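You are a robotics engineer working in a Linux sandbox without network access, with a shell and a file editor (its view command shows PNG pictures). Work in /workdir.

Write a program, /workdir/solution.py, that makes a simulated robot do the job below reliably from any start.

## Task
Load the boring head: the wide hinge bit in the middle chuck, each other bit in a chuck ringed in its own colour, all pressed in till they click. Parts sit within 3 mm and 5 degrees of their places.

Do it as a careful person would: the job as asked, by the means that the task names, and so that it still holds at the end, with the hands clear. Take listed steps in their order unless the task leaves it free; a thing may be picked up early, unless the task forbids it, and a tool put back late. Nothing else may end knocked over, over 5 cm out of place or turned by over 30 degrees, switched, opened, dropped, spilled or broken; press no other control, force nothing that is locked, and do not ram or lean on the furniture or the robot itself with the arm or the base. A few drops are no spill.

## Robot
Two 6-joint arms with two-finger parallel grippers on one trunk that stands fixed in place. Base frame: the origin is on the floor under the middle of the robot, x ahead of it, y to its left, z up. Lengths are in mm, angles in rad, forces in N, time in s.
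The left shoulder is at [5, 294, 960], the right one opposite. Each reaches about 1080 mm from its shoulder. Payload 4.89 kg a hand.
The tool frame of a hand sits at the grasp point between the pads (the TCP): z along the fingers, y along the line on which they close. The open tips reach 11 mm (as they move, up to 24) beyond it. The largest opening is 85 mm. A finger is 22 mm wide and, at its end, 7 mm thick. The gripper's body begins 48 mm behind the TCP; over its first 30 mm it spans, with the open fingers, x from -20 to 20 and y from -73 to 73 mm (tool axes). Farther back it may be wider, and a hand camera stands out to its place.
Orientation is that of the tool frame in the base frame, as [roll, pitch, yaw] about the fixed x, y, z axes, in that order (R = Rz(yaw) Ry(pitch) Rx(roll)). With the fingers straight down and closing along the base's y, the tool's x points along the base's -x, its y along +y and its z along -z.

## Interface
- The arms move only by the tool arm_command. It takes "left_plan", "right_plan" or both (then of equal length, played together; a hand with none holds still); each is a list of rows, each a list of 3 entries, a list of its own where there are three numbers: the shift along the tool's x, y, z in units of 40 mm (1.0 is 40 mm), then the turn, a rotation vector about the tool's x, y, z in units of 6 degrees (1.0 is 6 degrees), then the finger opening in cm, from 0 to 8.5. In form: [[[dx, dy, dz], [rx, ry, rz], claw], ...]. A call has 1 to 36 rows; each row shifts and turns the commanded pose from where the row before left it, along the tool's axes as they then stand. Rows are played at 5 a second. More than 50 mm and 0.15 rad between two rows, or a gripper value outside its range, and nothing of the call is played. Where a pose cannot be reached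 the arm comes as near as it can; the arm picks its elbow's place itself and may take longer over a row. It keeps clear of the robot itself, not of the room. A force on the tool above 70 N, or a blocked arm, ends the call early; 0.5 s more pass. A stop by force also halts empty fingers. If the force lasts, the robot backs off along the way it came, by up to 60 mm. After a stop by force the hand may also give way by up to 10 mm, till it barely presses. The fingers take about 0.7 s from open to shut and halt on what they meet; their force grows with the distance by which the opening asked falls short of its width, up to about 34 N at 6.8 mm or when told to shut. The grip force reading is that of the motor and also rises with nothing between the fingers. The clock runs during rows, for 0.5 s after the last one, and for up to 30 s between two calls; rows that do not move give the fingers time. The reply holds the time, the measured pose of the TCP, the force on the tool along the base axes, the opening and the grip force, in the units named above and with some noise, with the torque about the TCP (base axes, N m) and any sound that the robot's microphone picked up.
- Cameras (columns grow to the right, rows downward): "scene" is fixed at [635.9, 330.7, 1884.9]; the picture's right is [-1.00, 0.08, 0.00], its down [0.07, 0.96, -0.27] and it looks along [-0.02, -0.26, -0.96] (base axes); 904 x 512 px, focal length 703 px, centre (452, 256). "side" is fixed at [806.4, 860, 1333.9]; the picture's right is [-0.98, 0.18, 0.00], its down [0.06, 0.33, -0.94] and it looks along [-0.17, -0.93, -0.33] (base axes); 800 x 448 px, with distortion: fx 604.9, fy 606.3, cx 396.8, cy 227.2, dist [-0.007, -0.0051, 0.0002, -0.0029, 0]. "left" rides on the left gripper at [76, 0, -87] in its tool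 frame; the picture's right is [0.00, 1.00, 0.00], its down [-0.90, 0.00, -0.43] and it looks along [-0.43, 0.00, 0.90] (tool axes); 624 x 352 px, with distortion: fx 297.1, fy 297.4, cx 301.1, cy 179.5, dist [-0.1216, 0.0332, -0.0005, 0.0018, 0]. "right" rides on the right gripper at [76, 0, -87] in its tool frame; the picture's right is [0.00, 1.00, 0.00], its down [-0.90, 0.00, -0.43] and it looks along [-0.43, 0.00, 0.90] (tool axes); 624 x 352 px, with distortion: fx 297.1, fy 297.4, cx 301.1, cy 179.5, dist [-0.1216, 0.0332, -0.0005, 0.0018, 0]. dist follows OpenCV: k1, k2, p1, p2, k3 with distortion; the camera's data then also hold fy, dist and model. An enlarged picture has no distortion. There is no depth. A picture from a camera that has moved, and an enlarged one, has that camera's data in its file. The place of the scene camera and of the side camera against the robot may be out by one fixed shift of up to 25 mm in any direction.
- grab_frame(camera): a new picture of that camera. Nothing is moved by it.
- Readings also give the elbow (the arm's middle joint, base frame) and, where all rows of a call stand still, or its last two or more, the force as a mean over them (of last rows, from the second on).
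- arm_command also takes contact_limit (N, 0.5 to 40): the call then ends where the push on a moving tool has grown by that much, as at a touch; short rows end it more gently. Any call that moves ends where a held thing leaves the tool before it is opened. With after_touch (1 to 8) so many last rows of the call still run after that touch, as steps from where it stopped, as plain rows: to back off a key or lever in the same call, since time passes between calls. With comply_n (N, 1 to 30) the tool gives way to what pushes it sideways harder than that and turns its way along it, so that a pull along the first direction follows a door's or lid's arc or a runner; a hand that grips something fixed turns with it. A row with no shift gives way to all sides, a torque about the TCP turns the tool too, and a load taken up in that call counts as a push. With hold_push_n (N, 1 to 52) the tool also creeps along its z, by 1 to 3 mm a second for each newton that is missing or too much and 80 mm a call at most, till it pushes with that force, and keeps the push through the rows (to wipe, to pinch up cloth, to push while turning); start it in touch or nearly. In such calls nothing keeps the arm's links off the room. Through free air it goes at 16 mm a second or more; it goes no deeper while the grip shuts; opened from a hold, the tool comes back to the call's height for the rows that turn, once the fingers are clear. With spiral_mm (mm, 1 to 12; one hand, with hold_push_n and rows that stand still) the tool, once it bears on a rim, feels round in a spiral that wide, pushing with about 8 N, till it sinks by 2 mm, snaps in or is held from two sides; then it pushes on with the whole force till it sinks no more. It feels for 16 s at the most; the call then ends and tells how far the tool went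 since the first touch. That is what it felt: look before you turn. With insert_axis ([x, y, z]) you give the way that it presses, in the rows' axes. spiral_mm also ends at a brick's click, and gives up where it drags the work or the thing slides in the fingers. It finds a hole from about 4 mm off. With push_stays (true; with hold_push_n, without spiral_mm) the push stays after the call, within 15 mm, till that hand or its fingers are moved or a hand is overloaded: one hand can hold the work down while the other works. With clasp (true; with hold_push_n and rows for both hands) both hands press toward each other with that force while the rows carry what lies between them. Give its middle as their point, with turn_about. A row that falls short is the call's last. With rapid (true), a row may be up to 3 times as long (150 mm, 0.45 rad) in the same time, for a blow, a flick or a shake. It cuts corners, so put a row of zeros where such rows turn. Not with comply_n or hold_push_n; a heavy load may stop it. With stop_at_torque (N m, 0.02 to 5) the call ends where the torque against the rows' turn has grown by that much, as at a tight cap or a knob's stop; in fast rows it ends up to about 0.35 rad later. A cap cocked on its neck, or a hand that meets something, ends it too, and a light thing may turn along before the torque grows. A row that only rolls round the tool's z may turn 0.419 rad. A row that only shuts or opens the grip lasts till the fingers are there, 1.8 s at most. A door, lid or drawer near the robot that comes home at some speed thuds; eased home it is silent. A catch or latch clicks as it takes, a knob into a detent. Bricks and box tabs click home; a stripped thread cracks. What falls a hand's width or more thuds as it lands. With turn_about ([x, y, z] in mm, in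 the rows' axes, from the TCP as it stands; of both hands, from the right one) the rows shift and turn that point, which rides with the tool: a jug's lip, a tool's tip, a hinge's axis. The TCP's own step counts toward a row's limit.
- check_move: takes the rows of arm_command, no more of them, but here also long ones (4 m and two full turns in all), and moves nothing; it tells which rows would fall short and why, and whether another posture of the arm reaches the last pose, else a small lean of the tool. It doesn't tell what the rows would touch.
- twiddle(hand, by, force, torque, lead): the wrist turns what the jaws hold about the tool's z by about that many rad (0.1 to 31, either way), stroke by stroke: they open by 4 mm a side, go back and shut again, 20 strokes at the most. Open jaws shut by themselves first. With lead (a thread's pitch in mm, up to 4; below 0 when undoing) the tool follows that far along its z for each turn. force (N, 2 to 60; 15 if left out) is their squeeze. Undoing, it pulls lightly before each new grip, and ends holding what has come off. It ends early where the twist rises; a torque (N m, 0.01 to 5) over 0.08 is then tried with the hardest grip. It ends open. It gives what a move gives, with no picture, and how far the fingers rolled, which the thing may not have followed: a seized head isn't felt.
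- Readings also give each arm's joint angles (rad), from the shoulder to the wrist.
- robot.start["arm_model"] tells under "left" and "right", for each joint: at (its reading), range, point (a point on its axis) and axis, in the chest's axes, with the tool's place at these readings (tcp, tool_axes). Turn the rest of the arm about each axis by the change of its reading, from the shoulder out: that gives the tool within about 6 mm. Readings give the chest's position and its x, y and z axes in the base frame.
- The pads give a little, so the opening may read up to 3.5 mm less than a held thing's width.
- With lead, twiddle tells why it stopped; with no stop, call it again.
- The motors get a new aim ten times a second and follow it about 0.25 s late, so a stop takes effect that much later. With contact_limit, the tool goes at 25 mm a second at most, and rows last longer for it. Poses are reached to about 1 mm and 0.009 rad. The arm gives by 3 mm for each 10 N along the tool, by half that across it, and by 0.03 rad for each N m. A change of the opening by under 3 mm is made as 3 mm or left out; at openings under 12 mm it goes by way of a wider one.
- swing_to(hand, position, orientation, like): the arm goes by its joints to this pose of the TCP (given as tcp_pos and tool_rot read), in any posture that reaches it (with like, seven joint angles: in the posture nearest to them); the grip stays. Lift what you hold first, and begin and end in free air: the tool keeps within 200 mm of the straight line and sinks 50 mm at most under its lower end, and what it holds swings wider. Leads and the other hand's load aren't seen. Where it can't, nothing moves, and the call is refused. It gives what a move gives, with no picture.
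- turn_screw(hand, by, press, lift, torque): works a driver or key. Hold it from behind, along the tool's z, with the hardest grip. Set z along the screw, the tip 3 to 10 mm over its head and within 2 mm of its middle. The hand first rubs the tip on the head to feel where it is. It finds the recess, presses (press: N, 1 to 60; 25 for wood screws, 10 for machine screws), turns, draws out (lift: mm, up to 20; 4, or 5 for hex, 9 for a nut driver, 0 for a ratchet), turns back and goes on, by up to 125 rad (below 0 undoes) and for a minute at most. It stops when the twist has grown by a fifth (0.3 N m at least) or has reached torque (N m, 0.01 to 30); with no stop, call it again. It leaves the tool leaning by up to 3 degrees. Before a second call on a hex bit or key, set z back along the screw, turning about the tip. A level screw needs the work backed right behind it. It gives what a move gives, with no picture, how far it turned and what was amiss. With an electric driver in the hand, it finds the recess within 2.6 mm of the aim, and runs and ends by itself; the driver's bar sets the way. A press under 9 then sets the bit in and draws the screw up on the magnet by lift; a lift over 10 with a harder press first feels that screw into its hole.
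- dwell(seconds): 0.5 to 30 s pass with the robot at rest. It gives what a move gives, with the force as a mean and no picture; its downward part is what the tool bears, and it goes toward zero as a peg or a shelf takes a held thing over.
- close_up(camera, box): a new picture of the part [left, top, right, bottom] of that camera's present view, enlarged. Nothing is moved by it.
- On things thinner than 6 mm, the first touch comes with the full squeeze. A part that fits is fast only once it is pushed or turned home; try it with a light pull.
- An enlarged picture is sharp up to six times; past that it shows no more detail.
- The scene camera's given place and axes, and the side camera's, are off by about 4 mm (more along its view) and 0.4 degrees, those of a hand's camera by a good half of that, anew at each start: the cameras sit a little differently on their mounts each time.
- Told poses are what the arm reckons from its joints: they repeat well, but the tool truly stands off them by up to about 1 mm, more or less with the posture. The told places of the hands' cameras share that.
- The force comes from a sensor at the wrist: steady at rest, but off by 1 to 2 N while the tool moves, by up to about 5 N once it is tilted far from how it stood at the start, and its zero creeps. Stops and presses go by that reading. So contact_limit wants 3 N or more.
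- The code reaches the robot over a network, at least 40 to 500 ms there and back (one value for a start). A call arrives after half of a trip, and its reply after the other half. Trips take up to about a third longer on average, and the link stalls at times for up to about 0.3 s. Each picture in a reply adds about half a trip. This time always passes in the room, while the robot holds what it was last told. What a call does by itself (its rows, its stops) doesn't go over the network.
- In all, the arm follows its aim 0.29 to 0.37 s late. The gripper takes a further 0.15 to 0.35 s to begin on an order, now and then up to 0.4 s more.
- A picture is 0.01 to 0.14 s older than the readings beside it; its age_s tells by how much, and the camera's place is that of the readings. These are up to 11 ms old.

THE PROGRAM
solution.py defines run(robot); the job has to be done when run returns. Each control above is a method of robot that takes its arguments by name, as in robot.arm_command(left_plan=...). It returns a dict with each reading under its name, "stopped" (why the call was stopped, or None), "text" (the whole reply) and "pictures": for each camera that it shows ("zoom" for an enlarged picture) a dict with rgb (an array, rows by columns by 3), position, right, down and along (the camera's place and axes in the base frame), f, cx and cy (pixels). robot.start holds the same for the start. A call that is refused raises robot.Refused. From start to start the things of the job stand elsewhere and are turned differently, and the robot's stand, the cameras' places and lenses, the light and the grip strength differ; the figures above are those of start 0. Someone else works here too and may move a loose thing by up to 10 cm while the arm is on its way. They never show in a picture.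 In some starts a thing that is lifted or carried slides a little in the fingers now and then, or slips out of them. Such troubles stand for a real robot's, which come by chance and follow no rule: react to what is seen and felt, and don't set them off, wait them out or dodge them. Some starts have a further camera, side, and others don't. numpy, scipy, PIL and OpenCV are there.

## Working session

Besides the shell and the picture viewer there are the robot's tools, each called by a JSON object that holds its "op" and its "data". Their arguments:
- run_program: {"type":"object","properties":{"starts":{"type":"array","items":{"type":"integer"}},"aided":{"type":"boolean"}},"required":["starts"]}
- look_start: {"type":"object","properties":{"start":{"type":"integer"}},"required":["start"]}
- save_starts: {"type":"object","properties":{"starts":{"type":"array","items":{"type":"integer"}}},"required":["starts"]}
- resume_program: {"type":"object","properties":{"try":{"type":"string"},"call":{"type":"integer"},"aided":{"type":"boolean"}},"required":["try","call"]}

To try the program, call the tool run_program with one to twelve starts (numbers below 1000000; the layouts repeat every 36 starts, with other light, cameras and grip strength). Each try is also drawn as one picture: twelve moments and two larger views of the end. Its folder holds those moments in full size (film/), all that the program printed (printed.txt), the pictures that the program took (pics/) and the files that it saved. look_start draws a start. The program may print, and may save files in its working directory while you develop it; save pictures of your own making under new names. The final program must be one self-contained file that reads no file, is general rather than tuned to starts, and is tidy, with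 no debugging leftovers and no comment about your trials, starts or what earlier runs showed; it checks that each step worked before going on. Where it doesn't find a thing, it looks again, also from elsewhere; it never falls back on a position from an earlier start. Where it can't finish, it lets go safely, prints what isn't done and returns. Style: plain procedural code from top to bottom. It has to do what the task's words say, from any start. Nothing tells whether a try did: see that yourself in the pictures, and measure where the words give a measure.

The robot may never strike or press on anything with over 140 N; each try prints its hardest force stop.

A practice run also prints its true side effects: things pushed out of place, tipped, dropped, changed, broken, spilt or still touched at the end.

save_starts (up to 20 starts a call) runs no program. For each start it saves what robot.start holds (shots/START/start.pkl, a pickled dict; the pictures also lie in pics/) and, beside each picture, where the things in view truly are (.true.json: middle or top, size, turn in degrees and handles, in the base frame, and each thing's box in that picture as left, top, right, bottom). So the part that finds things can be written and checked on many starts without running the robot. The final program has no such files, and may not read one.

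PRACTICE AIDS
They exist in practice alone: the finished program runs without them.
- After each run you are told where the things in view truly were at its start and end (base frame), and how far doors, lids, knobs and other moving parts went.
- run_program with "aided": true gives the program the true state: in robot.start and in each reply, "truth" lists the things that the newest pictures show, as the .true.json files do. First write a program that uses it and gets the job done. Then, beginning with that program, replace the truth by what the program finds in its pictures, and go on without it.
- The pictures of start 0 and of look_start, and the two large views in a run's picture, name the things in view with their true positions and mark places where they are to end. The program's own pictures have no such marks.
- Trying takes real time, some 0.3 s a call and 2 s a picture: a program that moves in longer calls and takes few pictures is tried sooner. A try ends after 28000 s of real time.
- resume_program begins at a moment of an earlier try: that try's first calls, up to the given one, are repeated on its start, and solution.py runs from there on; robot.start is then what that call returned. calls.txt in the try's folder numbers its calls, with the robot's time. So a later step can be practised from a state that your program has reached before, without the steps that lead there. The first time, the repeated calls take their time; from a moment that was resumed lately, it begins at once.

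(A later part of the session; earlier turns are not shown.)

```bash
cd /workdir && cat src/50_move.py
```

```text
# ---------------------------------------------------------------- moving

def pose_of(job, hand):
    return np.array(job.now[hand + "_tcp_pos"]), Rotation.from_euler("xyz", job.now[hand + "_tool_rot"]).as_matrix()


def raised(pose, rise):
    return pose[0] + rise * UP, pose[1]


def backed(pose, back):
    return pose[0] - back * pose[1][:, 2], pose[1]


def in_room(held, pose):
    return make_bit(held.kind, pose[0] + pose[1] @ held.foot, pose[1] @ held.axis)


def in_tool(bit, pose):
    return make_bit(bit.kind, pose[1].T @ (bit.foot - pose[0]), pose[1].T @ bit.axis)


def play(job, poses, rest=1, **options):
    """Move the working hand through these poses, a row for each, and let it rest for some more rows."""
    rows, (position, axes) = [], pose_of(job, job.hand)
    for next_position, next_axes in poses:
        rows.append((axes.T @ (next_position - position) / 40,
                     np.degrees(Rotation.from_matrix(axes.T @ next_axes).as_rotvec()) / 6))
        position, axes = next_position, next_axes
    rows += [(np.zeros(3), np.zeros(3))] * rest
    plan = [[step.tolist(), twist.tolist(), job.openings[job.hand] / 10] for step, twist in rows]
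    for first in range(0, len(plan), 36):
        job.now = job.robot.arm_command(**{job.hand + "_plan": plan[first:first + 36]}, **options)
        job.clicked = job.clicked or "snap" in job.now["text"]
        if job.now["stopped"]:
            break
    return job.now["stopped"]


def glide(job, goal, step, **options):
    return play(job, line(pose_of(job, job.hand), goal, step), **options)


def nudge(job, steps, **options):
    position, axes = pose_of(job, job.hand)
    return play(job, [(position + shifted_by, axes) for shifted_by in np.cumsum(steps, 0)], **options)


def set_fingers(job, opening):
    job.openings[job.hand] = float(opening)
    play(job, [], rest=4)


def finger_gap(job):
    return job.now[job.hand + "_gripper_width"]


def check_grip(job):
    if job.grip and finger_gap(job) < 3:
        job.grip = None
        raise RuntimeError("the bit is not in the fingers")


def force_on(job):
    return np.array(job.now[job.hand + "_force"])


def zero_force(job):
    play(job, [], rest=3)
    job.idle_force = force_on(job)


def bear_down(job, lowest, firmest):
    """Lower the hand in short steps, giving way sideways, till a click, this height or this force; then ease off."""
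    aim = pose_of(job, job.hand)[0]
    for _ in range(20):
        position, axes = pose_of(job, job.hand)
        push = force_on(job) - job.idle_force
        if job.clicked or push[2] > firmest or position[2] < lowest + 1:
            break
        step = 0.3 * np.clip(push, -5, 5) * (1, 1, 0) - min(3.5, position[2] - lowest) * UP
        stopped = play(job, [(position + step, axes)], rest=3)
        aim = pose_of(job, job.hand)[0] if stopped else aim + step
        check_grip(job)
    position, axes = pose_of(job, job.hand)
    glide(job, (2 * position - aim, axes), 6)


def travel(job, goal, slide=0.0):
    """Take the working hand, with what it holds, to a pose by a way that is clear of the known things."""
    balls = np.vstack([hand_balls(finger_gap(job)), hand_balls(job.openings[job.hand] or finger_gap(job))]
                      + ([held_balls(job.grip.held, slide)] if job.grip else []))
    for _ in range(2):
        path = route(job, job.hand, pose_of(job, job.hand), goal, balls, known_solids(job))
        if path is None:
            raise RuntimeError("no clear way for the hand")
        stopped = play(job, path, rest=0)
        check_grip(job)
        if stopped:
            raise RuntimeError("the hand was stopped on its way: " + stopped)
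        if length(pose_of(job, job.hand)[0] - goal[0]) < 5:
            return
    raise RuntimeError("the hand did not get where it was sent")


def park(job):
    if length(pose_of(job, job.hand)[0] - job.homes[job.hand][0]) > 10:
        travel(job, job.homes[job.hand])


def use_hand(job, hand):
    if hand != job.hand:
        park(job)
        job.hand = hand


# ---------------------------------------------------------------- looking

def moved_camera(pic, position, axes):
    return dict(pic, position=position + axes @ pic["position"],
                **{name: axes @ pic[name] for name in ("right", "down", "along")})


def look(job, camera, points=None, margin=0.0):
    """A new picture, with the camera's place put right: the whole view, or enlarged round some points."""
    view, offset = job.cameras[camera], job.offsets[camera]
    if camera in HANDS:
        pose = pose_of(job, camera)
        view, offset = moved_camera(view, *pose), pose[1] @ offset
    if points is None:
        pic = job.robot.grab_frame(camera=camera)["pictures"][camera]
    else:
        size = np.array(view["rgb"].shape[1::-1])
        pixels = project(view, points[:, None] - offset + margin * np.vstack([np.eye(3), -np.eye(3)])).reshape(-1, 2)
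        half = size * np.clip((np.ptp(pixels, axis=0) / size).max() / 2, 1 / 11, 0.49)
        centre = np.clip((pixels.min(0) + pixels.max(0)) / 2, half, size - half)
        box = np.round(np.r_[centre - half, centre + half]).astype(int).tolist()
        pic = job.robot.close_up(camera=camera, box=box)["pictures"]["zoom"]
    return dict(pic, position=pic["position"] + offset)


def viewpoints(job, hand, point, distance):
    """Poses from which a hand's camera sees a point from above, the best first and each from elsewhere."""
    poses = [poses_holding(make_bit("red", np.array([-10.0, 0, distance]), make_grip("red", 50, slant, 0).held.axis),
                           make_bit("red", point, UP)) for slant in (5, 15, 30, 45)]
    positions, axes = (np.concatenate(part) for part in zip(*poses))
    merits = merit(job, hand, positions, axes, 85, known_solids(job), 20)
    chosen = []
    for index in np.argsort(-merits):
        if merits[index] > -np.inf and all(length(positions[index] - other[0]) > 70 for other in chosen):
            chosen.append((positions[index], axes[index]))
    return chosen[:3]
```

```bash
cd /workdir && cat src/60_job.py
```

```text
def find_head(job):
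    """Find the head roughly with a fixed camera."""
    for camera in [name for name in ("scene", "side", "scene") if name in job.cameras]:
        score, *head = search_head(look(job, camera), np.array([750.0, 0, 0]), 400, BENCH_GUESS)
        if score > 0.7:
            return tuple(head)
    raise RuntimeError("the boring head is not to be seen")


def measure_head(job, hand):
    """Put a hand's camera right by the hand's own fingers, and measure the head with it."""
    use_hand(job, hand)
    job.openings[hand] = 85.0
    for viewpoint in viewpoints(job, hand, job.head[0], 150):
        travel(job, viewpoint)
        pic, pose = look(job, hand), pose_of(job, hand)
        position, share = fit_fingers(pic, pose, 85.0)
        if share > 0.6:
            job.offsets[hand] = job.offsets[hand] + pose[1].T @ (pose[0] - position)
            pic = look(job, hand, row_of(*job.head, 2, 200), 45)
            score, *head = search_head(pic, job.head[0], 150, bench_of(job))
            (middle, heading), share = fit_head(pic, head, 5)
            if score > 0.7 and share > 0.5:
                return middle, level(heading) * np.sign(level(heading) @ (job.head[0] - job.bases["right"])), pic
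    raise RuntimeError("the chucks are not to be seen from the %s hand" % hand)


def survey_head(job):
    """Measure the head, read its rings, and put the scene camera right by it."""
    for hand in HANDS[::-1]:
        job.hand = hand
        park(job)
    job.head = find_head(job)
    (seen, _), _ = fit_head(look(job, "scene", row_of(*job.head, 2, 200), 25), job.head, 12)
    middles, ways, pics = zip(*(measure_head(job, hand) for hand in HANDS))
    job.head = np.mean(middles, 0), heading_of(np.mean(ways, 0))
    job.offsets["scene"] = job.offsets["scene"] + job.head[0] - seen
    job.rings = [ring_paint(pics[0], chuck) for chuck in row_of(*job.head, CHUCKS, CHUCK_PITCH)]
    job.rings[CHUCKS // 2] = "hinge"


def bench_of(job):
    return job.head[0][2] - CHUCK_HEIGHT


def cameras_over_bench(job):
    """Bring one camera after another to bear on the bench, and yield it with the square that it is to search."""
    park(job)
    yield "scene", job.head[0], 380
    for along, across in ((0, 1), (1, 1), (-1, 1), (1, 0), (0, -1), (1, -1), (-1, -1), (2, 1)):
        point = job.head[0] + 130 * along * level(job.head[1]) + 90 * across * level(job.head[1] + np.pi / 2) - 60 * UP
        hand = min(HANDS, key=lambda hand: length(point - job.bases[hand]))
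        for viewpoint in viewpoints(job, hand, point, 200)[:1]:
            use_hand(job, hand)
            job.openings[hand] = 85.0
            travel(job, viewpoint)
            yield hand, point, 200


def survey_rack(job):
    """Find the rack and the bits that stand in it."""
    bench = bench_of(job)
    for camera, middle, half in cameras_over_bench(job):
        score, *rack = search_rack(look(job, camera), middle, half, bench)
        if score < 0.5:
            continue
        pic = look(job, camera, row_of(*rack, 2, 300), 45)
        points, bit, hole, red = slot_responses(pic, rack[0], 170, bench)
        score, *rack = best_row(np.maximum(bit, hole), points, SLOTS, SLOT_PITCH)
        nears = [length(points - slot) < 5 for slot in row_of(*rack, SLOTS, SLOT_PITCH)]
        filled = [bit[near].max() > 0.5 for near in nears]
        rack, share = fit_rack(pic, rack, filled)
        if score > 0.6 and share > 0.35:
            job.rack = rack
            job.loose = [make_bit("red" if red[near].max() > 0.25 else "black", slot - SHANK * UP, UP)
                         for slot, near, full in zip(row_of(*rack, SLOTS, SLOT_PITCH), nears, filled) if full]
            return
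    raise RuntimeError("the rack is not to be seen")


def find_lying(job, kind):
    """Find a bit that lies on the bench. Places where the hand found nothing count for less."""
    solids = known_solids(job)
    for camera, middle, half in cameras_over_bench(job):
        found = []
        for score, bit in search_lying(look(job, camera), kind, grid(middle, half, bench_of(job)), solids, 4):
            if all(score > best - 0.7 for best, _ in found):
                bit, share = fit_lying(look(job, camera, ends_of(bit), 30), bit, solids)
                doubt = 0.12 * sum(length(bit.foot - place) < 20 for place in job.misses)
                found += [(score + share - doubt, bit)] * int(share > LEAST_SHARE)
        worth, bit = max(found, key=lambda entry: entry[0], default=(0, None))
        if worth > 1.2:
            job.loose.append(bit)
            return bit
    raise RuntimeError("no %s bit is to be seen" % kind)


def measure_loose(job, bit):
    """See from close by just where a loose bit is."""
    solids = known_solids(job, bit)
    pic = look(job, job.hand, ends_of(bit), 25 if stands(bit) else 45)
    if stands(bit):
        seen, share = fit_bit(pic, bit, [shift(6 * level(0.0)), shift(6 * level(np.pi / 2))], solids)
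        share *= bit_paint(pic, seen, solids) == bit.kind
    else:
        guesses = search_lying(pic, bit.kind, grid(ends_of(bit).mean(0), 80, bench_of(job)), solids, 1)
        seen, share = max((fit_lying(pic, guess, solids) for guess in (bit, guesses[0][1])), key=lambda fit: fit[1])
    if share < LEAST_SHARE:
        job.misses.append(bit.foot)
        raise RuntimeError("the %s bit is not where it was" % bit.kind)
    bit.foot, bit.axis = seen.foot, seen.axis


def measure_grip(job):
    """See how the bit has slid or turned in the fingers. One view tells its distance badly: slight turns are left out."""
    pose = pose_of(job, job.hand)
    bit, closing = in_room(job.grip.held, pose), pose[1][:, 1]
    pic = look(job, job.hand, ends_of(bit), 35)
    pivot = (pose[0] + 16 * pose[1][:, 2] - bit.foot) @ bit.axis
    across = np.cross(closing, bit.axis)
    slides = [shift(6 * bit.axis), shift(closing), swing(across, 1)]
    slid, slid_share = seen, share = fit_bit(pic, bit, slides, [], pivot)
    for degrees in (0, -12, 12, -24, 24, -36, 36, -48, 48):
        for slide in (0, 10, 20, 30, -10):
            if share < 0.6 or degrees == slide == 0:
                axis = turn(np.radians(degrees) * closing) @ bit.axis
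                guess = make_bit(bit.kind, bit.foot + pivot * bit.axis - (pivot + slide) * axis, axis)
                turned, better = fit_bit(pic, guess, slides + [shift(4 * across), swing(closing, 7)], [], pivot + slide)
                marked = length(turned.foot - slid.foot) > 4.5 or length(turned.axis - slid.axis) > np.radians(3)
                if better > max(share, slid_share + (0.05 if marked else 0.2)):
                    seen, share = turned, better
    if share < LEAST_SHARE:
        raise RuntimeError("the %s bit is not to be seen in the fingers" % bit.kind)
    job.grip.held = in_tool(seen, pose)


def seen_in_chuck(job, seat, proud):
    """Whether the hand's camera shows the bit upright in its chuck, about this far from home."""
    bit = make_bit(seat.kind, seat.foot + proud * UP, UP)
    twists = [shift(2 * level(0.0)), shift(2 * level(np.pi / 2)), shift(4 * UP), swing(level(0.0), 2), swing(level(np.pi / 2), 2)]
    seen, share = fit_bit(look(job, job.hand, ends_of(bit), 25), bit, twists, known_solids(job), SHANK)
    return share > LEAST_SHARE and length((seen.foot - seat.foot)[:2]) < 6 and seen.foot[2] - seat.foot[2] < SHANK - 3


# ---------------------------------------------------------------- handling the bits

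def pick(job, bit, plan):
    """Look at a bit from close by, take it with the planned hand and grip, and lift it."""
    use_hand(job, plan.hand)
    job.openings[job.hand] = plan.pick.opening + 25
    position, axes = plan.pick.pose
    back = min((bench_of(job) + 125 - position[2]) / -axes[2, 2], 110)
    travel(job, within_reach(job, job.hand, backed(plan.pick.pose, back)))
    measure_loose(job, bit)
    hold = best_hold(job, job.hand, plan.grip, bit, known_solids(job, bit), lift_for(bit))
    if hold.merit == -np.inf:
        raise RuntimeError("the %s bit cannot be taken as planned" % bit.kind)
    job.openings[job.hand] = hold.opening
    travel(job, backed(hold.pose, 45))
    if glide(job, hold.pose, 6, contact_limit=6) and length(pose_of(job, job.hand)[0] - hold.pose[0]) > 2:
        raise RuntimeError("the fingers met something on their way to the bit")
    job.grip = SimpleNamespace(held=in_tool(bit, pose_of(job, job.hand)), width=plan.grip.width)
    job.loose = [other for other in job.loose if other is not bit]
    set_fingers(job, 0)
    if abs(finger_gap(job) - job.grip.width) > 3.5:
        let_go(job, hold.opening)
        raise RuntimeError("the fingers did not close on the %s bit" % bit.kind)
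    glide(job, raised(pose_of(job, job.hand), lift_for(bit)), 8)
    check_grip(job)


def let_go(job, opening):
    job.grip = None
    set_fingers(job, opening)
    glide(job, backed(pose_of(job, job.hand), 45), 12)


def lay_down(job, targets):
    """Lower the held bit at the best of these places till the bench is felt. Returns the bit as it lies."""
    for gap in (0, 10, 25):
        holds = [best_hold(job, job.hand, job.grip, make_bit(target.kind, target.foot + gap * UP, target.axis), known_solids(job), 25)
                 for target in targets]
        hold, target = max(zip(holds, targets), key=lambda pair: pair[0].merit, default=(None, None))
        if hold and hold.merit > -np.inf:
            travel(job, raised(hold.pose, 25))
            if not glide(job, raised(hold.pose, -8 - gap), 2, contact_limit=3):
                check_grip(job)
                raise RuntimeError("the bench was not felt under the bit")
            let_go(job, hold.opening)
            job.loose.append(target)
            return target
    raise RuntimeError("there is no place to lay the bit down")


def depth_in(job, seat):
    return seat.foot[2] + SHANK - in_room(job.grip.held, pose_of(job, job.hand)).foot[2]


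def seating_hold(job, seat):
    hold = best_hold(job, job.hand, job.grip, seat, known_solids(job), SHANK + HOVER)
    if hold.merit == -np.inf:
        raise RuntimeError("the chuck cannot be reached with the bit as it is held")
    return hold


def tap_for_bore(job, seat, hold):
    """From just over the chuck, dip the shank at one spot after another till it goes in. Returns whether it did.

    The first spot is where the last such bit went in from this hand, since the camera's error stays the same.
    """
    ways = level(heading_of(hold.pose[1][:, 1]) + np.array([np.pi / 2, 0]))
    key, last, lift = (job.hand, seat.kind == "hinge"), np.zeros(2), []
    for spot in TAPS + job.aims.get(key, 0):
        nudge(job, lift + [(spot - last) @ ways, np.zeros(3)] + [-DIP / 3 * UP] * 3, rest=3)
        check_grip(job)
        if depth_in(job, seat) > 3.5:
            job.aims[key] = np.clip(ways @ (pose_of(job, job.hand)[0] - hold.pose[0]), -2.5, 2.5)
            return True
        last, lift = spot, [DIP / 2 * UP] * 2
    return False


def enter_chuck(job, seat):
    """Bring the held bit over its chuck and its shank into the bore, as far as the detent."""
    for _ in range(5):
        travel(job, raised(seating_hold(job, seat).pose, SHANK + HOVER), SLIDE)
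        measure_grip(job)
        hold = seating_hold(job, seat)
        if length(pose_of(job, job.hand)[0] - raised(hold.pose, SHANK + HOVER)[0]) > 6:
            travel(job, raised(hold.pose, SHANK + HOVER - 8))
        met = glide(job, raised(hold.pose, SHANK + 3), 4, contact_limit=5)
        check_grip(job)
        zero_force(job)
        if not met and tap_for_bore(job, seat, hold):
            bear_down(job, hold.pose[0][2] + 8, 7)
            if depth_in(job, seat) > 7 and seen_in_chuck(job, seat, SHANK - depth_in(job, seat)):
                return hold
        glide(job, raised(pose_of(job, job.hand), depth_in(job, seat) + HOVER), 8)
    raise RuntimeError("the bit did not go into its chuck")


def press_dowel(job, hold):
    """Press with the bit in the fingers; if it slides, the pads come to bear on its collar."""
    for firmest in (36, 44, 52):
        bear_down(job, hold.pose[0][2] - 25, firmest)
        if job.clicked:
            break
        set_fingers(job, hold.opening)
        zero_force(job)
        set_fingers(job, 0)
    let_go(job, hold.opening)


def press_hinge(job, seat, hold):
    """Leave the bit standing in the bore and press on its disc, a fingertip on each side of the spur."""
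    job.grip = None
    set_fingers(job, hold.opening)
    axes = hold.pose[1]
    home = ends_of(seat)[1] - axes @ (9.5, 0, tip_reach(13) - 1), axes
    glide(job, raised(pose_of(job, job.hand), home[0][2] + 22 - pose_of(job, job.hand)[0][2]), 8)
    set_fingers(job, 13)
    for firmest in (36, 44, 52):
        glide(job, raised(home, 14), 6)
        zero_force(job)
        bear_down(job, home[0][2] - 5, firmest)
        glide(job, raised(home, 20), 8)
        if job.clicked:
            break
    job.openings[job.hand] = 60.0
    glide(job, backed(pose_of(job, job.hand), 30), 12)


def seat_bit(job, chuck):
    """Put the held bit in a chuck, press it till it clicks, let go, and see that it stands there."""
    seat = seat_of(job, job.grip.held.kind, chuck)
    job.clicked = False
    hold = enter_chuck(job, seat)
    if seat.kind == "hinge":
        press_hinge(job, seat, hold)
    else:
        press_dowel(job, hold)
    if not (seen_in_chuck(job, seat, 0) or job.clicked):
        raise RuntimeError("the %s bit is not in its chuck" % seat.kind)
    job.placed[chuck] = seat
    if job.clicked:
        job.done.add(chuck)


def places_for(job, bit, pic):
    return free_places(pic, bit, job.head, known_solids(job, bit))


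def load(job, chuck):
    """Take a bit of the right kind to a chuck. One that lies badly is first laid down where it can be taken well."""
    kind = job.rings[chuck]
    if job.rack is None or kind == "hinge":
        survey_rack(job)
    bits = [bit for bit in job.loose if bit.kind == kind] or [find_lying(job, kind)]
    bit = min(bits, key=lambda bit: length(bit.foot - job.bases["right"]))
    options = loading_options(job, bit, chuck)
    plan = plan_loading(job, bit, options, known_solids(job, bit))
    for _ in range(3):
        if stands(bit) or plan and plan.merit > -11:
            break
        park(job)
        shifting = plan_shifting(job, bit, options, places_for(job, bit, look(job, "scene")))
        if shifting is None or plan and plan.merit > shifting.merit + 2:
            break
        pick(job, bit, shifting)
        bit = lay_down(job, [shifting.target])
        plan = plan_loading(job, bit, options, known_solids(job, bit))
    if plan is None:
        raise RuntimeError("there is no way to take the %s bit" % kind)
    pick(job, bit, plan)
    seat_bit(job, chuck)


def free_hand(job):
    """After trouble: lay down what the hand holds, draw the hand clear, and forget where the loose things were."""
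    if job.grip:
        pose = pose_of(job, job.hand)
        glide(job, raised(pose, 25), 8)
        lay_down(job, places_for(job, in_room(job.grip.held, pose), look(job, "scene")))
    else:
        glide(job, backed(pose_of(job, job.hand), 45), 12)
    park(job)
    job.rack, job.loose = None, []


def start_job(robot):
    start = robot.start
    job = SimpleNamespace(robot=robot, now=start, hand="left", grip=None, clicked=False, idle_force=np.zeros(3),
                          head=None, rings=[], rack=None, loose=[], misses=[], placed={}, done=set(), aims={},
                          cameras=dict(start["pictures"]), homes={}, bases={}, openings={})
    job.offsets = {camera: np.zeros(3) for camera in job.cameras}
    for hand in HANDS:
        position, axes = pose_of(job, hand)
        job.cameras[hand] = moved_camera(job.cameras[hand], -axes.T @ position, axes.T)
        job.bases[hand] = np.add(start["chest position"], start["arm_model"][hand]["point"][0])
        job.homes[hand] = job.bases[hand] * (1, 1.07, 1) + (340, 0, 300), np.diag([-1.0, 1.0, -1.0])
        job.openings[hand] = 85.0
    return job


def attempt(job, step, *arguments):
    """Run a step. Returns whether it went without trouble."""
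    try:
        step(job, *arguments)
        return True
    except (RuntimeError, job.robot.Refused) as trouble:
        print("Trouble:", trouble)
        return False


def run(robot):
    job = start_job(robot)
    if any(attempt(job, survey_head) for _ in range(2)):
        # From the far end, so that the hand never leans over a loaded bit, and the wide bit last.
        for chuck in (6, 5, 4, 2, 1, 0, 3):
            for _ in range(8):
                if job.grip or attempt(job, load, chuck):
                    break
                attempt(job, free_hand)
    attempt(job, park)
    missing = sorted(set(range(CHUCKS)) - job.done)
    print("Not done: no bit has clicked into chucks %s." % missing if missing else "All the bits have clicked in.")
```

```bash
cd /workdir && cat dev/log.py dev/inject.py dev/exp.sh dev/sub.py dev/stat.py; ls runs | tail -30; cat dev/e6.py; cat dev/t16.py
```

```text
# ======== practice logging (not part of the final program)
import time as _time, pickle as _pickle, traceback as _tb
np.set_printoptions(suppress=True, precision=1, linewidth=220)
_S = SimpleNamespace(job=None, truth=[], n=0, t0=_time.time())
_print = print
def print(*a, **k):
    with open('log.txt', 'a') as f: _print(*a, file=f)
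    if str(a[0]).startswith(('Trouble', 'Not done', 'All the', 'END', 'CRASH')): _print(*a, '(#%d)' % _S.n)
def _desc(R): return 'az%.0f/t%.0f' % (np.degrees(heading_of(R[:, 2])), np.degrees(np.arccos(np.clip(-R[2, 2], -1, 1))))
def _wrap(name, after=None, before=None):
    f = globals()[name]
    def g(*a, **k):
        if before: before(*a, **k)
        r = f(*a, **k)
        if after: after(r, *a, **k)
        return r
    globals()[name] = g
class _Robot:
    def __init__(s, r): s.r = r; s.start = r.start; s.Refused = r.Refused
    def __getattr__(s, n):
        f = getattr(s.r, n)
        def g(**k):
            r = f(**k); _S.n += 1
            if r.get('truth'): _S.truth = r['truth']
            return r
        return g
def _near(c):
    T = [t for t in _S.truth if 'bit' in t['name'] and 'block' not in t['name']]
    if not T: return ''
    t = min(T, key=lambda t: length(c - t['centre']))
    return 'TRUTH %s err %s tilt %s' % (t['name'][:5], c - t['centre'], t['tilt'])
def _dump(job):
    d = {k: v for k, v in job.__dict__.items() if k not in ('robot', 'now', 'cameras')}
    d['cameras'] = {c: dict(p, rgb=p['rgb'].shape) for c, p in job.cameras.items()}
    _pickle.dump(d, open('j%03d.pkl' % _S.n, 'wb'))
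def _load(robot, run, n):
    import glob
    d = _pickle.load(open(glob.glob('/workdir/runs/%s/j%03d.pkl' % (run, n))[0], 'rb')); _S.n = n
    d['cameras'] = {c: dict(p, rgb=np.zeros(p['rgb'], 'u1')) for c, p in d['cameras'].items()}
    return SimpleNamespace(robot=_Robot(robot), now=robot.start, **d)
def _play(r, job, poses, rest=1, **o):
    _dump(job)
    h = job.hand; p, R = pose_of(job, h); n = job.now
    extra = ' | '.join(l for l in n['text'].split('\n') if not l.startswith(('chest', 'left_', 'right_', 'time_s', 'left joints', 'right joints')))
    print('   #%d t%.0f %s rows %d at %s %s err %s F %s w %.1f/%.0f %s %s' % (_S.n, n['time_s'], h[0], len(poses), p, _desc(R), (p - poses[-1][0]) if poses else '', np.array(n[h + '_force']), n[h + '_gripper_width'], n[h + '_finger_force'], ','.join(o), extra.replace('; the commanded pose is now the measured one', '').replace('; the commanded pose now lies on the row\'s line, as far along as the tool got', '')), flush=True)
def _look(r, job, camera, *a, **k):
    r['n'] = _S.n; _dump(job)
    _pickle.dump(dict(r, rgb=cv2.imencode('.png', r['rgb'])[1], truth=_S.truth, pose=pose_of(job, job.hand), hand=job.hand, gap=finger_gap(job)), open('p%03d.pkl' % _S.n, 'wb'))
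def _save(pic, pts, tag, old=None):
    im = pic['rgb'].copy()
    for P, col in ((old, (0, 120, 255)), (pts, (0, 255, 0))):
        if P is not None:
            for u in project(pic, P):
                if np.abs(u).max() < 5000: cv2.circle(im, np.round(u * 16).astype(int).tolist(), 10, col, -1, cv2.LINE_AA, 4)
    cv2.putText(im, '%d %s' % (pic['n'], tag), (3, 14), 0, .5, (255, 0, 255), 1, cv2.LINE_AA)
    cv2.imwrite('f%03d.jpg' % pic['n'], im[..., ::-1])
def _fit_bit(r, pic, bit, twists, solids, *k):
    b, sh = r; pics = [pic]; e = pics[0]['position']
    _pickle.dump((bit, twists, solids, k, b, sh), open('b%03d.pkl' % pics[0]['n'], 'wb'))
    print('   fit #%d %s share %.2f foot %s moved %s turned %.1f head %.0f slope %.1f %s' % (pics[0]['n'], b.kind, sh, b.foot, b.foot - bit.foot, np.degrees(np.arccos(min(1, b.axis @ bit.axis))), np.degrees(heading_of(b.axis)), np.degrees(np.arcsin(np.clip(b.axis[2],-1,1))), _near(b.foot + 39.3 * b.axis)))
    if _S.__dict__.get('best', (0, 0))[0] == pic['n'] and _S.best[1] > sh: return
    _S.best = pic['n'], sh
    _save(pics[0], bit_outline(b.kind, b.foot, b.axis, e)[0], '%s %.2f' % (b.kind, sh), bit_outline(b.kind, bit.foot, bit.axis, e)[0][::4])
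def _fit_head(r, pic, *a):
    pics = [pic]
    print('   head #%d' % pics[0]['n'], r[0][0], '%.2f share %.2f' % (np.degrees(r[0][1]), r[1]))
    _save(pics[0], circles(row_of(*r[0], 7, 32), BORE)[0], 'head %.2f' % r[1])
def _plan(r, job, bit, *a):
    if r and bit.__dict__.get('kind') and (len(a) and not _S.__dict__.get('quiet')):
        print('PLAN %s w%.0f axis %s pick %s %.1f total %.1f' % (r.hand, r.grip.width, r.grip.held.axis, _desc(r.pick.pose[1]), r.pick.merit, r.merit), 'to %s h%.0f' % (r.target.foot, np.degrees(heading_of(r.target.axis))) if hasattr(r, 'target') else '')
def _quiet(*a): _S.quiet = True
def _loud(r, *a): _S.quiet = False; _plan(r, *a)
_wrap('play', _play); _wrap('look', _look); _wrap('fit_bit', _fit_bit); _wrap('fit_head', _fit_head)
_wrap('plan_loading', _plan); _wrap('plan_shifting', _loud, _quiet)
_wrap('fit_fingers', lambda r, pic, pose, w: print('   fingers #%d' % pic['n'], pose[1].T @ (pose[0] - r[0]), '%.2f' % r[1]))
_wrap('survey_head', lambda r, job: print('HEAD', job.head, job.rings, job.offsets))
_wrap('survey_rack', lambda r, job: print('RACK', job.rack, [(b.kind, b.foot) for b in job.loose]))
_wrap('fit_rack', lambda r, pic, rack, filled: (print('   rack #%d' % pic['n'], r[0][0], '%.2f share %.2f' % (np.degrees(r[0][1]), r[1]), ''.join('x' if f else 'o' for f in filled), [t['centre'] for t in _S.truth if 'block' in t['name']]), _save(pic, circles(row_of(*r[0], 7, 46), BORE)[0], 'rack %.2f' % r[1])))
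_wrap('load', before=lambda job, c: print('LOAD', c, 'call', _S.n, 'real %.0f' % (_time.time() - _S.t0)))
_wrap('search_lying', lambda r, *a: print('   lying', [(round(s, 2), b.foot) for s, b in r]))
_run = run
def run(robot):
    try: _run(_Robot(robot))
    except Exception: print('CRASH', _tb.format_exc())
    print('END calls', _S.n, 'real %.0f' % (_time.time() - _S.t0))


# ---- injected drops
import os as _os
_rng = np.random.default_rng(int(_os.getcwd().split('start')[-1]) + 1000 * int(_os.getcwd().split('/')[-1][:3]) if 'start' in _os.getcwd() else None)
_S.drops = set(_rng.choice(7, 1).tolist()); _S.carries = 0
_travel = travel
def travel(job, goal, slide=0.0):
    if slide and length(pose_of(job, job.hand)[0] - goal[0]) > 40:
        _S.carries += 1
        if _S.carries - 1 in _S.drops:
            balls = np.vstack([hand_balls(finger_gap(job)), held_balls(job.grip.held, slide)])
            path = route(job, job.hand, pose_of(job, job.hand), goal, balls, known_solids(job))
            k = int(_rng.integers(0, len(path) - 2))
            play(job, path[:k], rest=1)
            print('Trouble INJECTED at row %d of %d' % (k, len(path)), job.grip.held.kind, in_room(job.grip.held, pose_of(job, job.hand)).foot)
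            job.openings[job.hand] = job.grip.width + 8; play(job, [], rest=5); set_fingers(job, 0)
            check_grip(job)
    return _travel(job, goal, slide)
#!/bin/bash
cd /workdir; cat src/*.py dev/log.py > solution.py
cat >> solution.py <<'F'

def xjob(robot, hand, opening):
    r = _Robot(robot); st = robot.start
    job = SimpleNamespace(robot=r, now=st, hand=hand, grip=None, head=None, rack=None, bits=[], seated={}, openings={hand: opening}, cameras={}, offsets={})
    return job
def tr(job):
    print('      truth',[(t['name'][:5],t['centre'],t['tilt']) for t in job.robot.grab_frame(camera=job.hand).get('truth') if t['centre'][2]>965])
def step(job, d, R=None, rest=3, n=1, **o):
    "relative step from the commanded pose"
    R = pose_of(job, job.hand)[1]
    plan = [[(R.T @ np.array(d, float) / 40 / n).tolist(), [0, 0, 0], job.openings[job.hand] / 10]] * n + [[[0, 0, 0], [0, 0, 0], job.openings[job.hand] / 10]] * rest
    job.now = job.robot.arm_command(**{job.hand + '_plan': plan}, **o); _play(None, job, [], **o); print('        torque', job.now[job.hand + '_torque'])
F
cat $1 >> solution.py
def sub(f, *pairs):
    s=open(f).read()
    for a,b in pairs:
        assert s.count(a)==1,(f,a,s.count(a))
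        s=s.replace(a,b)
    open(f,'w').write(s)
def between(f,a,b,new):
    s=open(f).read(); i=s.index(a); j=s.index(b,i) if b else len(s)
    open(f,'w').write(s[:i]+new+s[j:])
import sys,glob,re,numpy as np
for d in sorted(glob.glob('/workdir/runs/%03d_*'%int(sys.argv[1])),key=lambda x:int(x.split('start')[1])):
    T=open(d+'/log.txt').read().split('\n'); out=[]
    fits={}
    for l in T:
        m=re.match(r'\s+fit #(\d+) (\w+) share (\S+) foot \[(.*?)\] moved \[(.*?)\] turned (\S+) head \S+ slope (\S+)(?: TRUTH .* err \[(.*?)\] tilt (\d+))?',l)
        if m:
            fits.setdefault(int(m[1]),[]).append((float(m[3]),m[2],np.array(m[4].split(),float),np.array(m[5].split(),float),float(m[7]),np.array(m[8].split(),float) if m[8] else np.zeros(3),int(m[9] or 0)))
    best={n:max(v,key=lambda x:x[0]) for n,v in fits.items()}
    low=[(n,b[0]) for n,b in best.items() if b[0]<0.55]
    many=[(n,len(v),best[n][0],best[n][5].tolist(),best[n][6]) for n,v in fits.items() if len(v)>4]
    bad=[(n,b[1],b[5].tolist()) for n,b in best.items() if np.linalg.norm(b[5])>2.8]
    taps=[];c=0
    for l in T:
        if re.search(" rows [57] ",l) and 'contact' not in l and re.search(r'w (\d+\.\d)/(\d\d)',l) and re.search(r'F \[.*?(\S+)\s*\] w',l) and float(re.search(r'err \[.*?(\S+)\s*\] F',l)[1])>4: c+=1
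        if l.startswith(('LOAD','END')): taps.append(c);c=0
    F=max(np.linalg.norm(np.array(m.split(),float)) for m in re.findall(r' F \[(.*?)\]','\n'.join(T)))
    g=[int(x) for x in re.findall(r'w 7\.\d/(\d\d)','\n'.join(T))]
    st=[re.search(r'#\d+',l)[0] for l in T if 'stopped' in l and l.startswith('   #')]
    print(d.split('start')[1],'grip',int(np.median(g)) if g else 0,'F %.0f'%F,'rim',''.join(str(min(t,9)) for t in taps[1:]),'stops',*st,'| low',low if low else '','| many',many if many else '','| bad',bad if bad else '')
014_start8
014_start9
015_start10
015_start11
015_start12
015_start13
015_start14
015_start15
015_start16
015_start17
015_start18
015_start19
015_start20
015_start7
016_start17
017_start17
018_start17
019_start15
020_start21
020_start22
020_start23
020_start24
020_start25
020_start26
020_start27
020_start28
020_start29
020_start30
020_start31
020_start32

def run(robot):
    job = _load(robot, '015_start15', 24)
    np.set_printoptions(precision=3)
    seat = seat_of(job, 'red', 6)
    base = np.array([848.6, 132.3, 1058.8]); R = pose_of(job, 'left')[1]
    for d in [(-3, 0), (-1.5, 0), (3, 0), (0, 2), (0, -2), (-6, 0), (5, 5), (-9, 3), (0, -1.2), (1.2, 0)]:
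        glide(job, (base + (*d, 0), R), 5, rest=2)
        play(job, [], rest=3)
        F0, T0 = force_on(job), np.array(job.now['left_torque'])
        nudge(job, [-DIP / 3 * UP] * 3, rest=3)
        F, T = force_on(job) - F0, np.array(job.now['left_torque']) - T0
        p = pose_of(job, 'left')[0]; h = seat.foot[2] + SHANK - p[2]
        c = p[:2] + np.array([h * F[0] - 1000 * T[1], h * F[1] + 1000 * T[0]]) / F[2]
        _print(d, 'at', (p - base).round(1), 'F', F.round(1), 'T', T, 'contact', (c - seat.foot[:2]).round(1))
        nudge(job, [DIP / 2 * UP] * 2)
exec(open('/workdir/dev/lib.py').read())
def J(run,n):
    d=L(f'/workdir/runs/{run}/j{n:03d}.pkl'); return SimpleNamespace(**d)
job=J('014_start6',184); p=L('runs/014_start6/p184.pkl'); b=L('runs/014_start6/b184.pkl')[4]
job.loose.append(b); job.hand='left'
opts=loading_options(job,b,3); plan=plan_loading(job,b,opts,known_solids(job,b))
pos,axes=plan.pick.pose
goal=backed(plan.pick.pose, min((bench_of(job) + 125 - pos[2]) / -axes[2, 2], 110))
start=job.homes['left']
print(plan.pick.pose, goal[0])
print('spare',reach_to_spare(job,'left',np.array([start[0],goal[0],pos]),np.array([start[1],goal[1],axes])))
balls=hand_balls(74.5)
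print('ends',hand_clearance(job,'left',*map(np.array,zip(start,goal)),balls,known_solids(job)))
path=sweep(job,'left',start,goal); P_,A_=map(np.array,zip(*path))
print(reach_to_spare(job,'left',P_,A_)); print(hand_clearance(job,'left',P_,A_,balls,known_solids(job)))
print(posture(job,'left',P_,A_[...,2])[2]); print(roll_of(posture(job,'left',P_,A_[...,2])[0],A_))
print(job.bases)
```

```bash
cd /workdir && cat dev/lib.py; for s in 23 27 31; do echo == $s; grep -n -A12 "INJECTED" runs/020_start$s/log.txt | cut -c1-170 | head -8; grep -n "LOAD\|Trouble" runs/020_start$s/log.txt | cut -c1-100 | tail -22 | head -12; done; grep -n "LOAD 3" -A60 runs/015_start15/log.txt | tail -22 | cut -c1-200
```

```text
import glob, pickle, json, time, sys
src=''.join(open(f).read() for f in sorted(glob.glob('/workdir/src/*.py')))
open('/workdir/dev/_all.py','w').write(src)
exec(compile(src,'/workdir/dev/_all.py','exec'))
np.set_printoptions(suppress=True,precision=2,linewidth=200)
L=lambda f:pickle.load(open(f,'rb'))
def truth(s):
    th={}
    for f in glob.glob(f'/workdir/shots/{s}/pics/*.true.json'):
        for t in json.load(open(f))['things']: th[(t['name'],tuple(t['centre']))]=t
    return list(th.values())
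def pose_r(r,h): return np.array(r[h+'_tcp_pos'],float), Rotation.from_euler('xyz',r[h+'_tool_rot']).as_matrix()
def draw(pic,pts,col=(0,255,0),im=None,k=1):
    if im is None: im=cv2.resize(pic['rgb'],None,fx=k,fy=k,interpolation=cv2.INTER_CUBIC)
    for u in project(pic,pts):
        if np.abs(u).max()<5000: cv2.circle(im,(np.round(((u+.5)*k-.5)*16).astype(int)).tolist(),10,col,-1,cv2.LINE_AA,4)
    return im
def sheet(ims,cols,name):
    h=max(i.shape[0] for i in ims);w=max(i.shape[1] for i in ims)
    W=np.zeros((h*((len(ims)+cols-1)//cols),w*cols,3),'u1')
    for k,i in enumerate(ims): W[k//cols*h:k//cols*h+i.shape[0],k%cols*w:k%cols*w+i.shape[1]]=i
    cv2.imwrite(name,W[...,::-1],[cv2.IMWRITE_JPEG_QUALITY,92])
def label(im,t): 
    im=np.ascontiguousarray(im); cv2.putText(im,t,(3,14),0,.5,(255,0,255),1,cv2.LINE_AA); return im
def P(run,n):
    p=L(glob.glob(f'/workdir/runs/{run:03d}_*/p{n:03d}.pkl')[0]); p['rgb']=cv2.imdecode(p['rgb'],1); return p
== 23
102:Trouble INJECTED at row 7 of 11 red [ 765.4   -0.2 1022.1]
103-   #91 t183 r rows 0 at [ 758.9   -3.1 1090.3] az21/t30 err  F [-0.2  1.2 -0.3] w 16.8/0  
104-   #92 t185 r rows 0 at [ 758.9   -3.1 1090.3] az21/t30 err  F [-0.2  1.2 -0.6] w 0.0/19  
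105-Trouble: the bit is not in the fingers
106-   #93 t187 r rows 4 at [ 737.5  -11.5 1129. ] az21/t30 err [-0.4 -0.2 -0.3] F [ 0.1  0.8 -0.5] w 0.0/19  
107-   #94 t193 r rows 24 at [ 400.  -449.3 1259.3] az90/t0 err [-0.1  0.1 -0.6] F [-0.6  0.5 -0.2] w 0.0/20  
108-LOAD 2 call 94 real 255
109-   rack #96 [775.   89.5 929.9] 41.44 share 0.53 ooooxxo []
105:Trouble: the bit is not in the fingers
108:LOAD 2 call 94 real 255
136:LOAD 1 call 119 real 321
162:LOAD 0 call 142 real 383
166:Trouble: there is no way to take the red bit
169:LOAD 0 call 148 real 408
174:Trouble: there is no way to take the red bit
177:LOAD 0 call 155 real 434
182:Trouble: there is no way to take the red bit
185:LOAD 0 call 162 real 472
190:Trouble: there is no way to take the red bit
193:LOAD 0 call 169 real 517
== 27
146:Trouble INJECTED at row 5 of 13 red [ 759.   180.8 1023.2]
147-   #91 t179 l rows 0 at [ 752.5  181.8 1091. ] az-8/t30 err  F [0.2 0.4 0.5] w 16.5/0  heard: thud
148-   #92 t181 l rows 0 at [ 752.5  181.8 1091. ] az-8/t30 err  F [0.  0.4 0.5] w 0.0/36  
149-Trouble: the bit is not in the fingers
150-   #93 t183 l rows 4 at [ 730.2  184.6 1130.4] az-8/t30 err [-0.2 -0.1  0.3] F [-0.1 -0.1  0.2] w 0.0/34  
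151-   #94 t188 l rows 20 at [ 400.2  449.7 1259.4] az-6/t0 err [ 0.2  0.3 -0.6] F [ 0.1 -0.2 -0.1] w 0.0/35  
152-LOAD 2 call 94 real 252
153-   rack #96 [757.5 209.4 930. ] 46.01 share 0.57 ooooxxo []
137:LOAD 2 call 83 real 224
146:Trouble INJECTED at row 5 of 13 red [ 759.   180.8 1023.2]
149:Trouble: the bit is not in the fingers
152:LOAD 2 call 94 real 252
179:LOAD 1 call 118 real 314
205:LOAD 0 call 141 real 373
262:Trouble: no red bit is to be seen
265:LOAD 0 call 199 real 535
298:Trouble: there is no way to take the red bit
301:LOAD 0 call 234 real 627
359:Trouble: no red bit is to be seen
362:LOAD 0 call 293 real 735
== 31
127:Trouble INJECTED at row 8 of 13 black [ 735.7   73.  1023.5]
128-   #113 t217 l rows 0 at [ 729.3   69.  1091.5] az33/t30 err  F [ 0.8  0.1 -0.8] w 16.8/0  heard: thud
129-   #114 t219 l rows 0 at [ 729.3   69.  1091.6] az33/t30 err  F [ 0.6 -0.1 -0.5] w 0.0/30  
130-Trouble: the bit is not in the fingers
131-   #115 t221 l rows 4 at [ 711.    56.7 1129.7] az33/t30 err [ 0.5  0.  -0.9] F [ 0.5 -0.3 -1.1] w 0.0/30  
132-   #116 t226 l rows 23 at [ 398.5  448.4 1259.5] az-6/t0 err [-1.5 -1.  -0.6] F [ 0.2 -0.1 -0.5] w 0.0/31  
133-LOAD 1 call 116 real 301
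134-   rack #118 [685.6 144.1 930.3] 41.73 share 0.49 ooooxoo []
41:LOAD 5 call 37 real 106
67:LOAD 4 call 60 real 160
93:LOAD 2 call 83 real 214
118:LOAD 1 call 105 real 266
127:Trouble INJECTED at row 8 of 13 black [ 735.7   73.  1023.5]
130:Trouble: the bit is not in the fingers
133:LOAD 1 call 116 real 301
173:Trouble: there is no way to take the black bit
176:LOAD 1 call 158 real 412
216:Trouble: there is no way to take the black bit
219:LOAD 1 call 200 real 561
240:Trouble: there is no way to take the black bit
225-   #202 t432 l rows 5 at [ 777.6   59.4 1062.3] az30/t41 err [-0.4  0.9  1.9] F [0.5 1.2 6.1] w 34.3/29  
226-   #203 t433 l rows 1 at [ 778.    59.2 1057.4] az30/t41 err [ 0.4 -0.3 -1.4] F [0.2 2.7 3.3] w 34.3/28  
227-   #204 t435 l rows 1 at [ 778.    59.4 1056.7] az30/t41 err [ 0.1 -0.4  0.4] F [1.7 1.6 3.8] w 34.3/28  
228-   #205 t436 l rows 1 at [ 778.1   59.1 1056.2] az30/t41 err [-0.4  0.4  0.5] F [0.2 2.9 6. ] w 34.3/27  
229-   fit #206 hinge share 0.71 foot [786.3  65.1 974. ] moved [ 0.8  1.4 -0.3] turned 0.6 head -112 slope 89.4 TRUTH hinge err [1.1 1.7 0.3] tilt 1
230-   #207 t440 l rows 0 at [ 778.1   59.1 1056.2] az30/t41 err  F [1.1 1.4 2.3] w 49.7/0  
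231-   #208 t442 l rows 5 at [ 778.2   58.8 1088.8] az30/t41 err [ 0.1 -0.3 -1.4] F [0.7 0.9 1.2] w 49.7/0  
232-   #209 t445 l rows 0 at [ 778.2   58.8 1088.7] az30/t41 err  F [0.5 0.6 1. ] w 12.5/0  
233-   #210 t446 l rows 2 at [ 779.1   59.5 1082.2] az29/t40 err [ 0.5 -0.3 -0. ] F [0.4 0.6 1.4] w 12.5/0  
234-   #211 t448 l rows 0 at [ 779.2   59.5 1082.4] az29/t40 err  F [0.8 0.8 1.7] w 12.5/0  
235-   #212 t450 l rows 1 at [ 779.1   59.4 1078.5] az29/t40 err [-0.1 -0.1 -0.4] F [1.  0.7 1.7] w 12.5/0  
236-   #213 t451 l rows 1 at [ 778.9   59.5 1077.3] az29/t40 err [-0.3  0.1  2.3] F [0.5 1.1 5.4] w 12.5/0  
237-   #214 t453 l rows 1 at [ 778.4   59.9 1076.2] az29/t41 err [-0.4  0.3  2.4] F [0.6 1.4 8.9] w 12.7/0  
238-   #215 t455 l rows 1 at [ 778.    59.8 1075.5] az29/t41 err [-0.3 -0.3  2.8] F [ 0.9  1.4 13.3] w 12.7/1  
239-   #216 t457 l rows 1 at [ 778.5   60.3 1070.7] az29/t41 err [ 0.5  0.3 -1.3] F [ 1.1  0.9 11.8] w 12.7/0  heard: snap
240-   #217 t458 l rows 1 at [ 778.    60.9 1070.8] az29/t40 err [ 0.1  0.2 -5.7] F [ 0.5 -0.1  2.5] w 12.5/0  
241-   #218 t460 l rows 3 at [ 778.2   59.6 1087.9] az30/t41 err [-0.4 -0.2 -0.3] F [1.  0.9 1.5] w 12.5/0  
242-   #219 t462 l rows 3 at [ 761.9   49.5 1110.3] az30/t41 err [ 0.6 -0.3 -0.4] F [0.8 0.6 1.7] w 60.8/0  
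243-   fit #220 hinge share 0.72 foot [786.1  64.6 967. ] moved [0.7 0.9 0.7] turned 0.6 head 120 slope 89.4 TRUTH hinge err [0.9 1.  0.3] tilt 1
244-   #221 t468 l rows 24 at [ 400.7  450.  1261.3] az90/t0 err [0.8 0.7 1.2] F [ 0.4 -0.4  0. ] w 60.3/0  
245-All the bits have clicked in.
246-END calls 221 real 565
```

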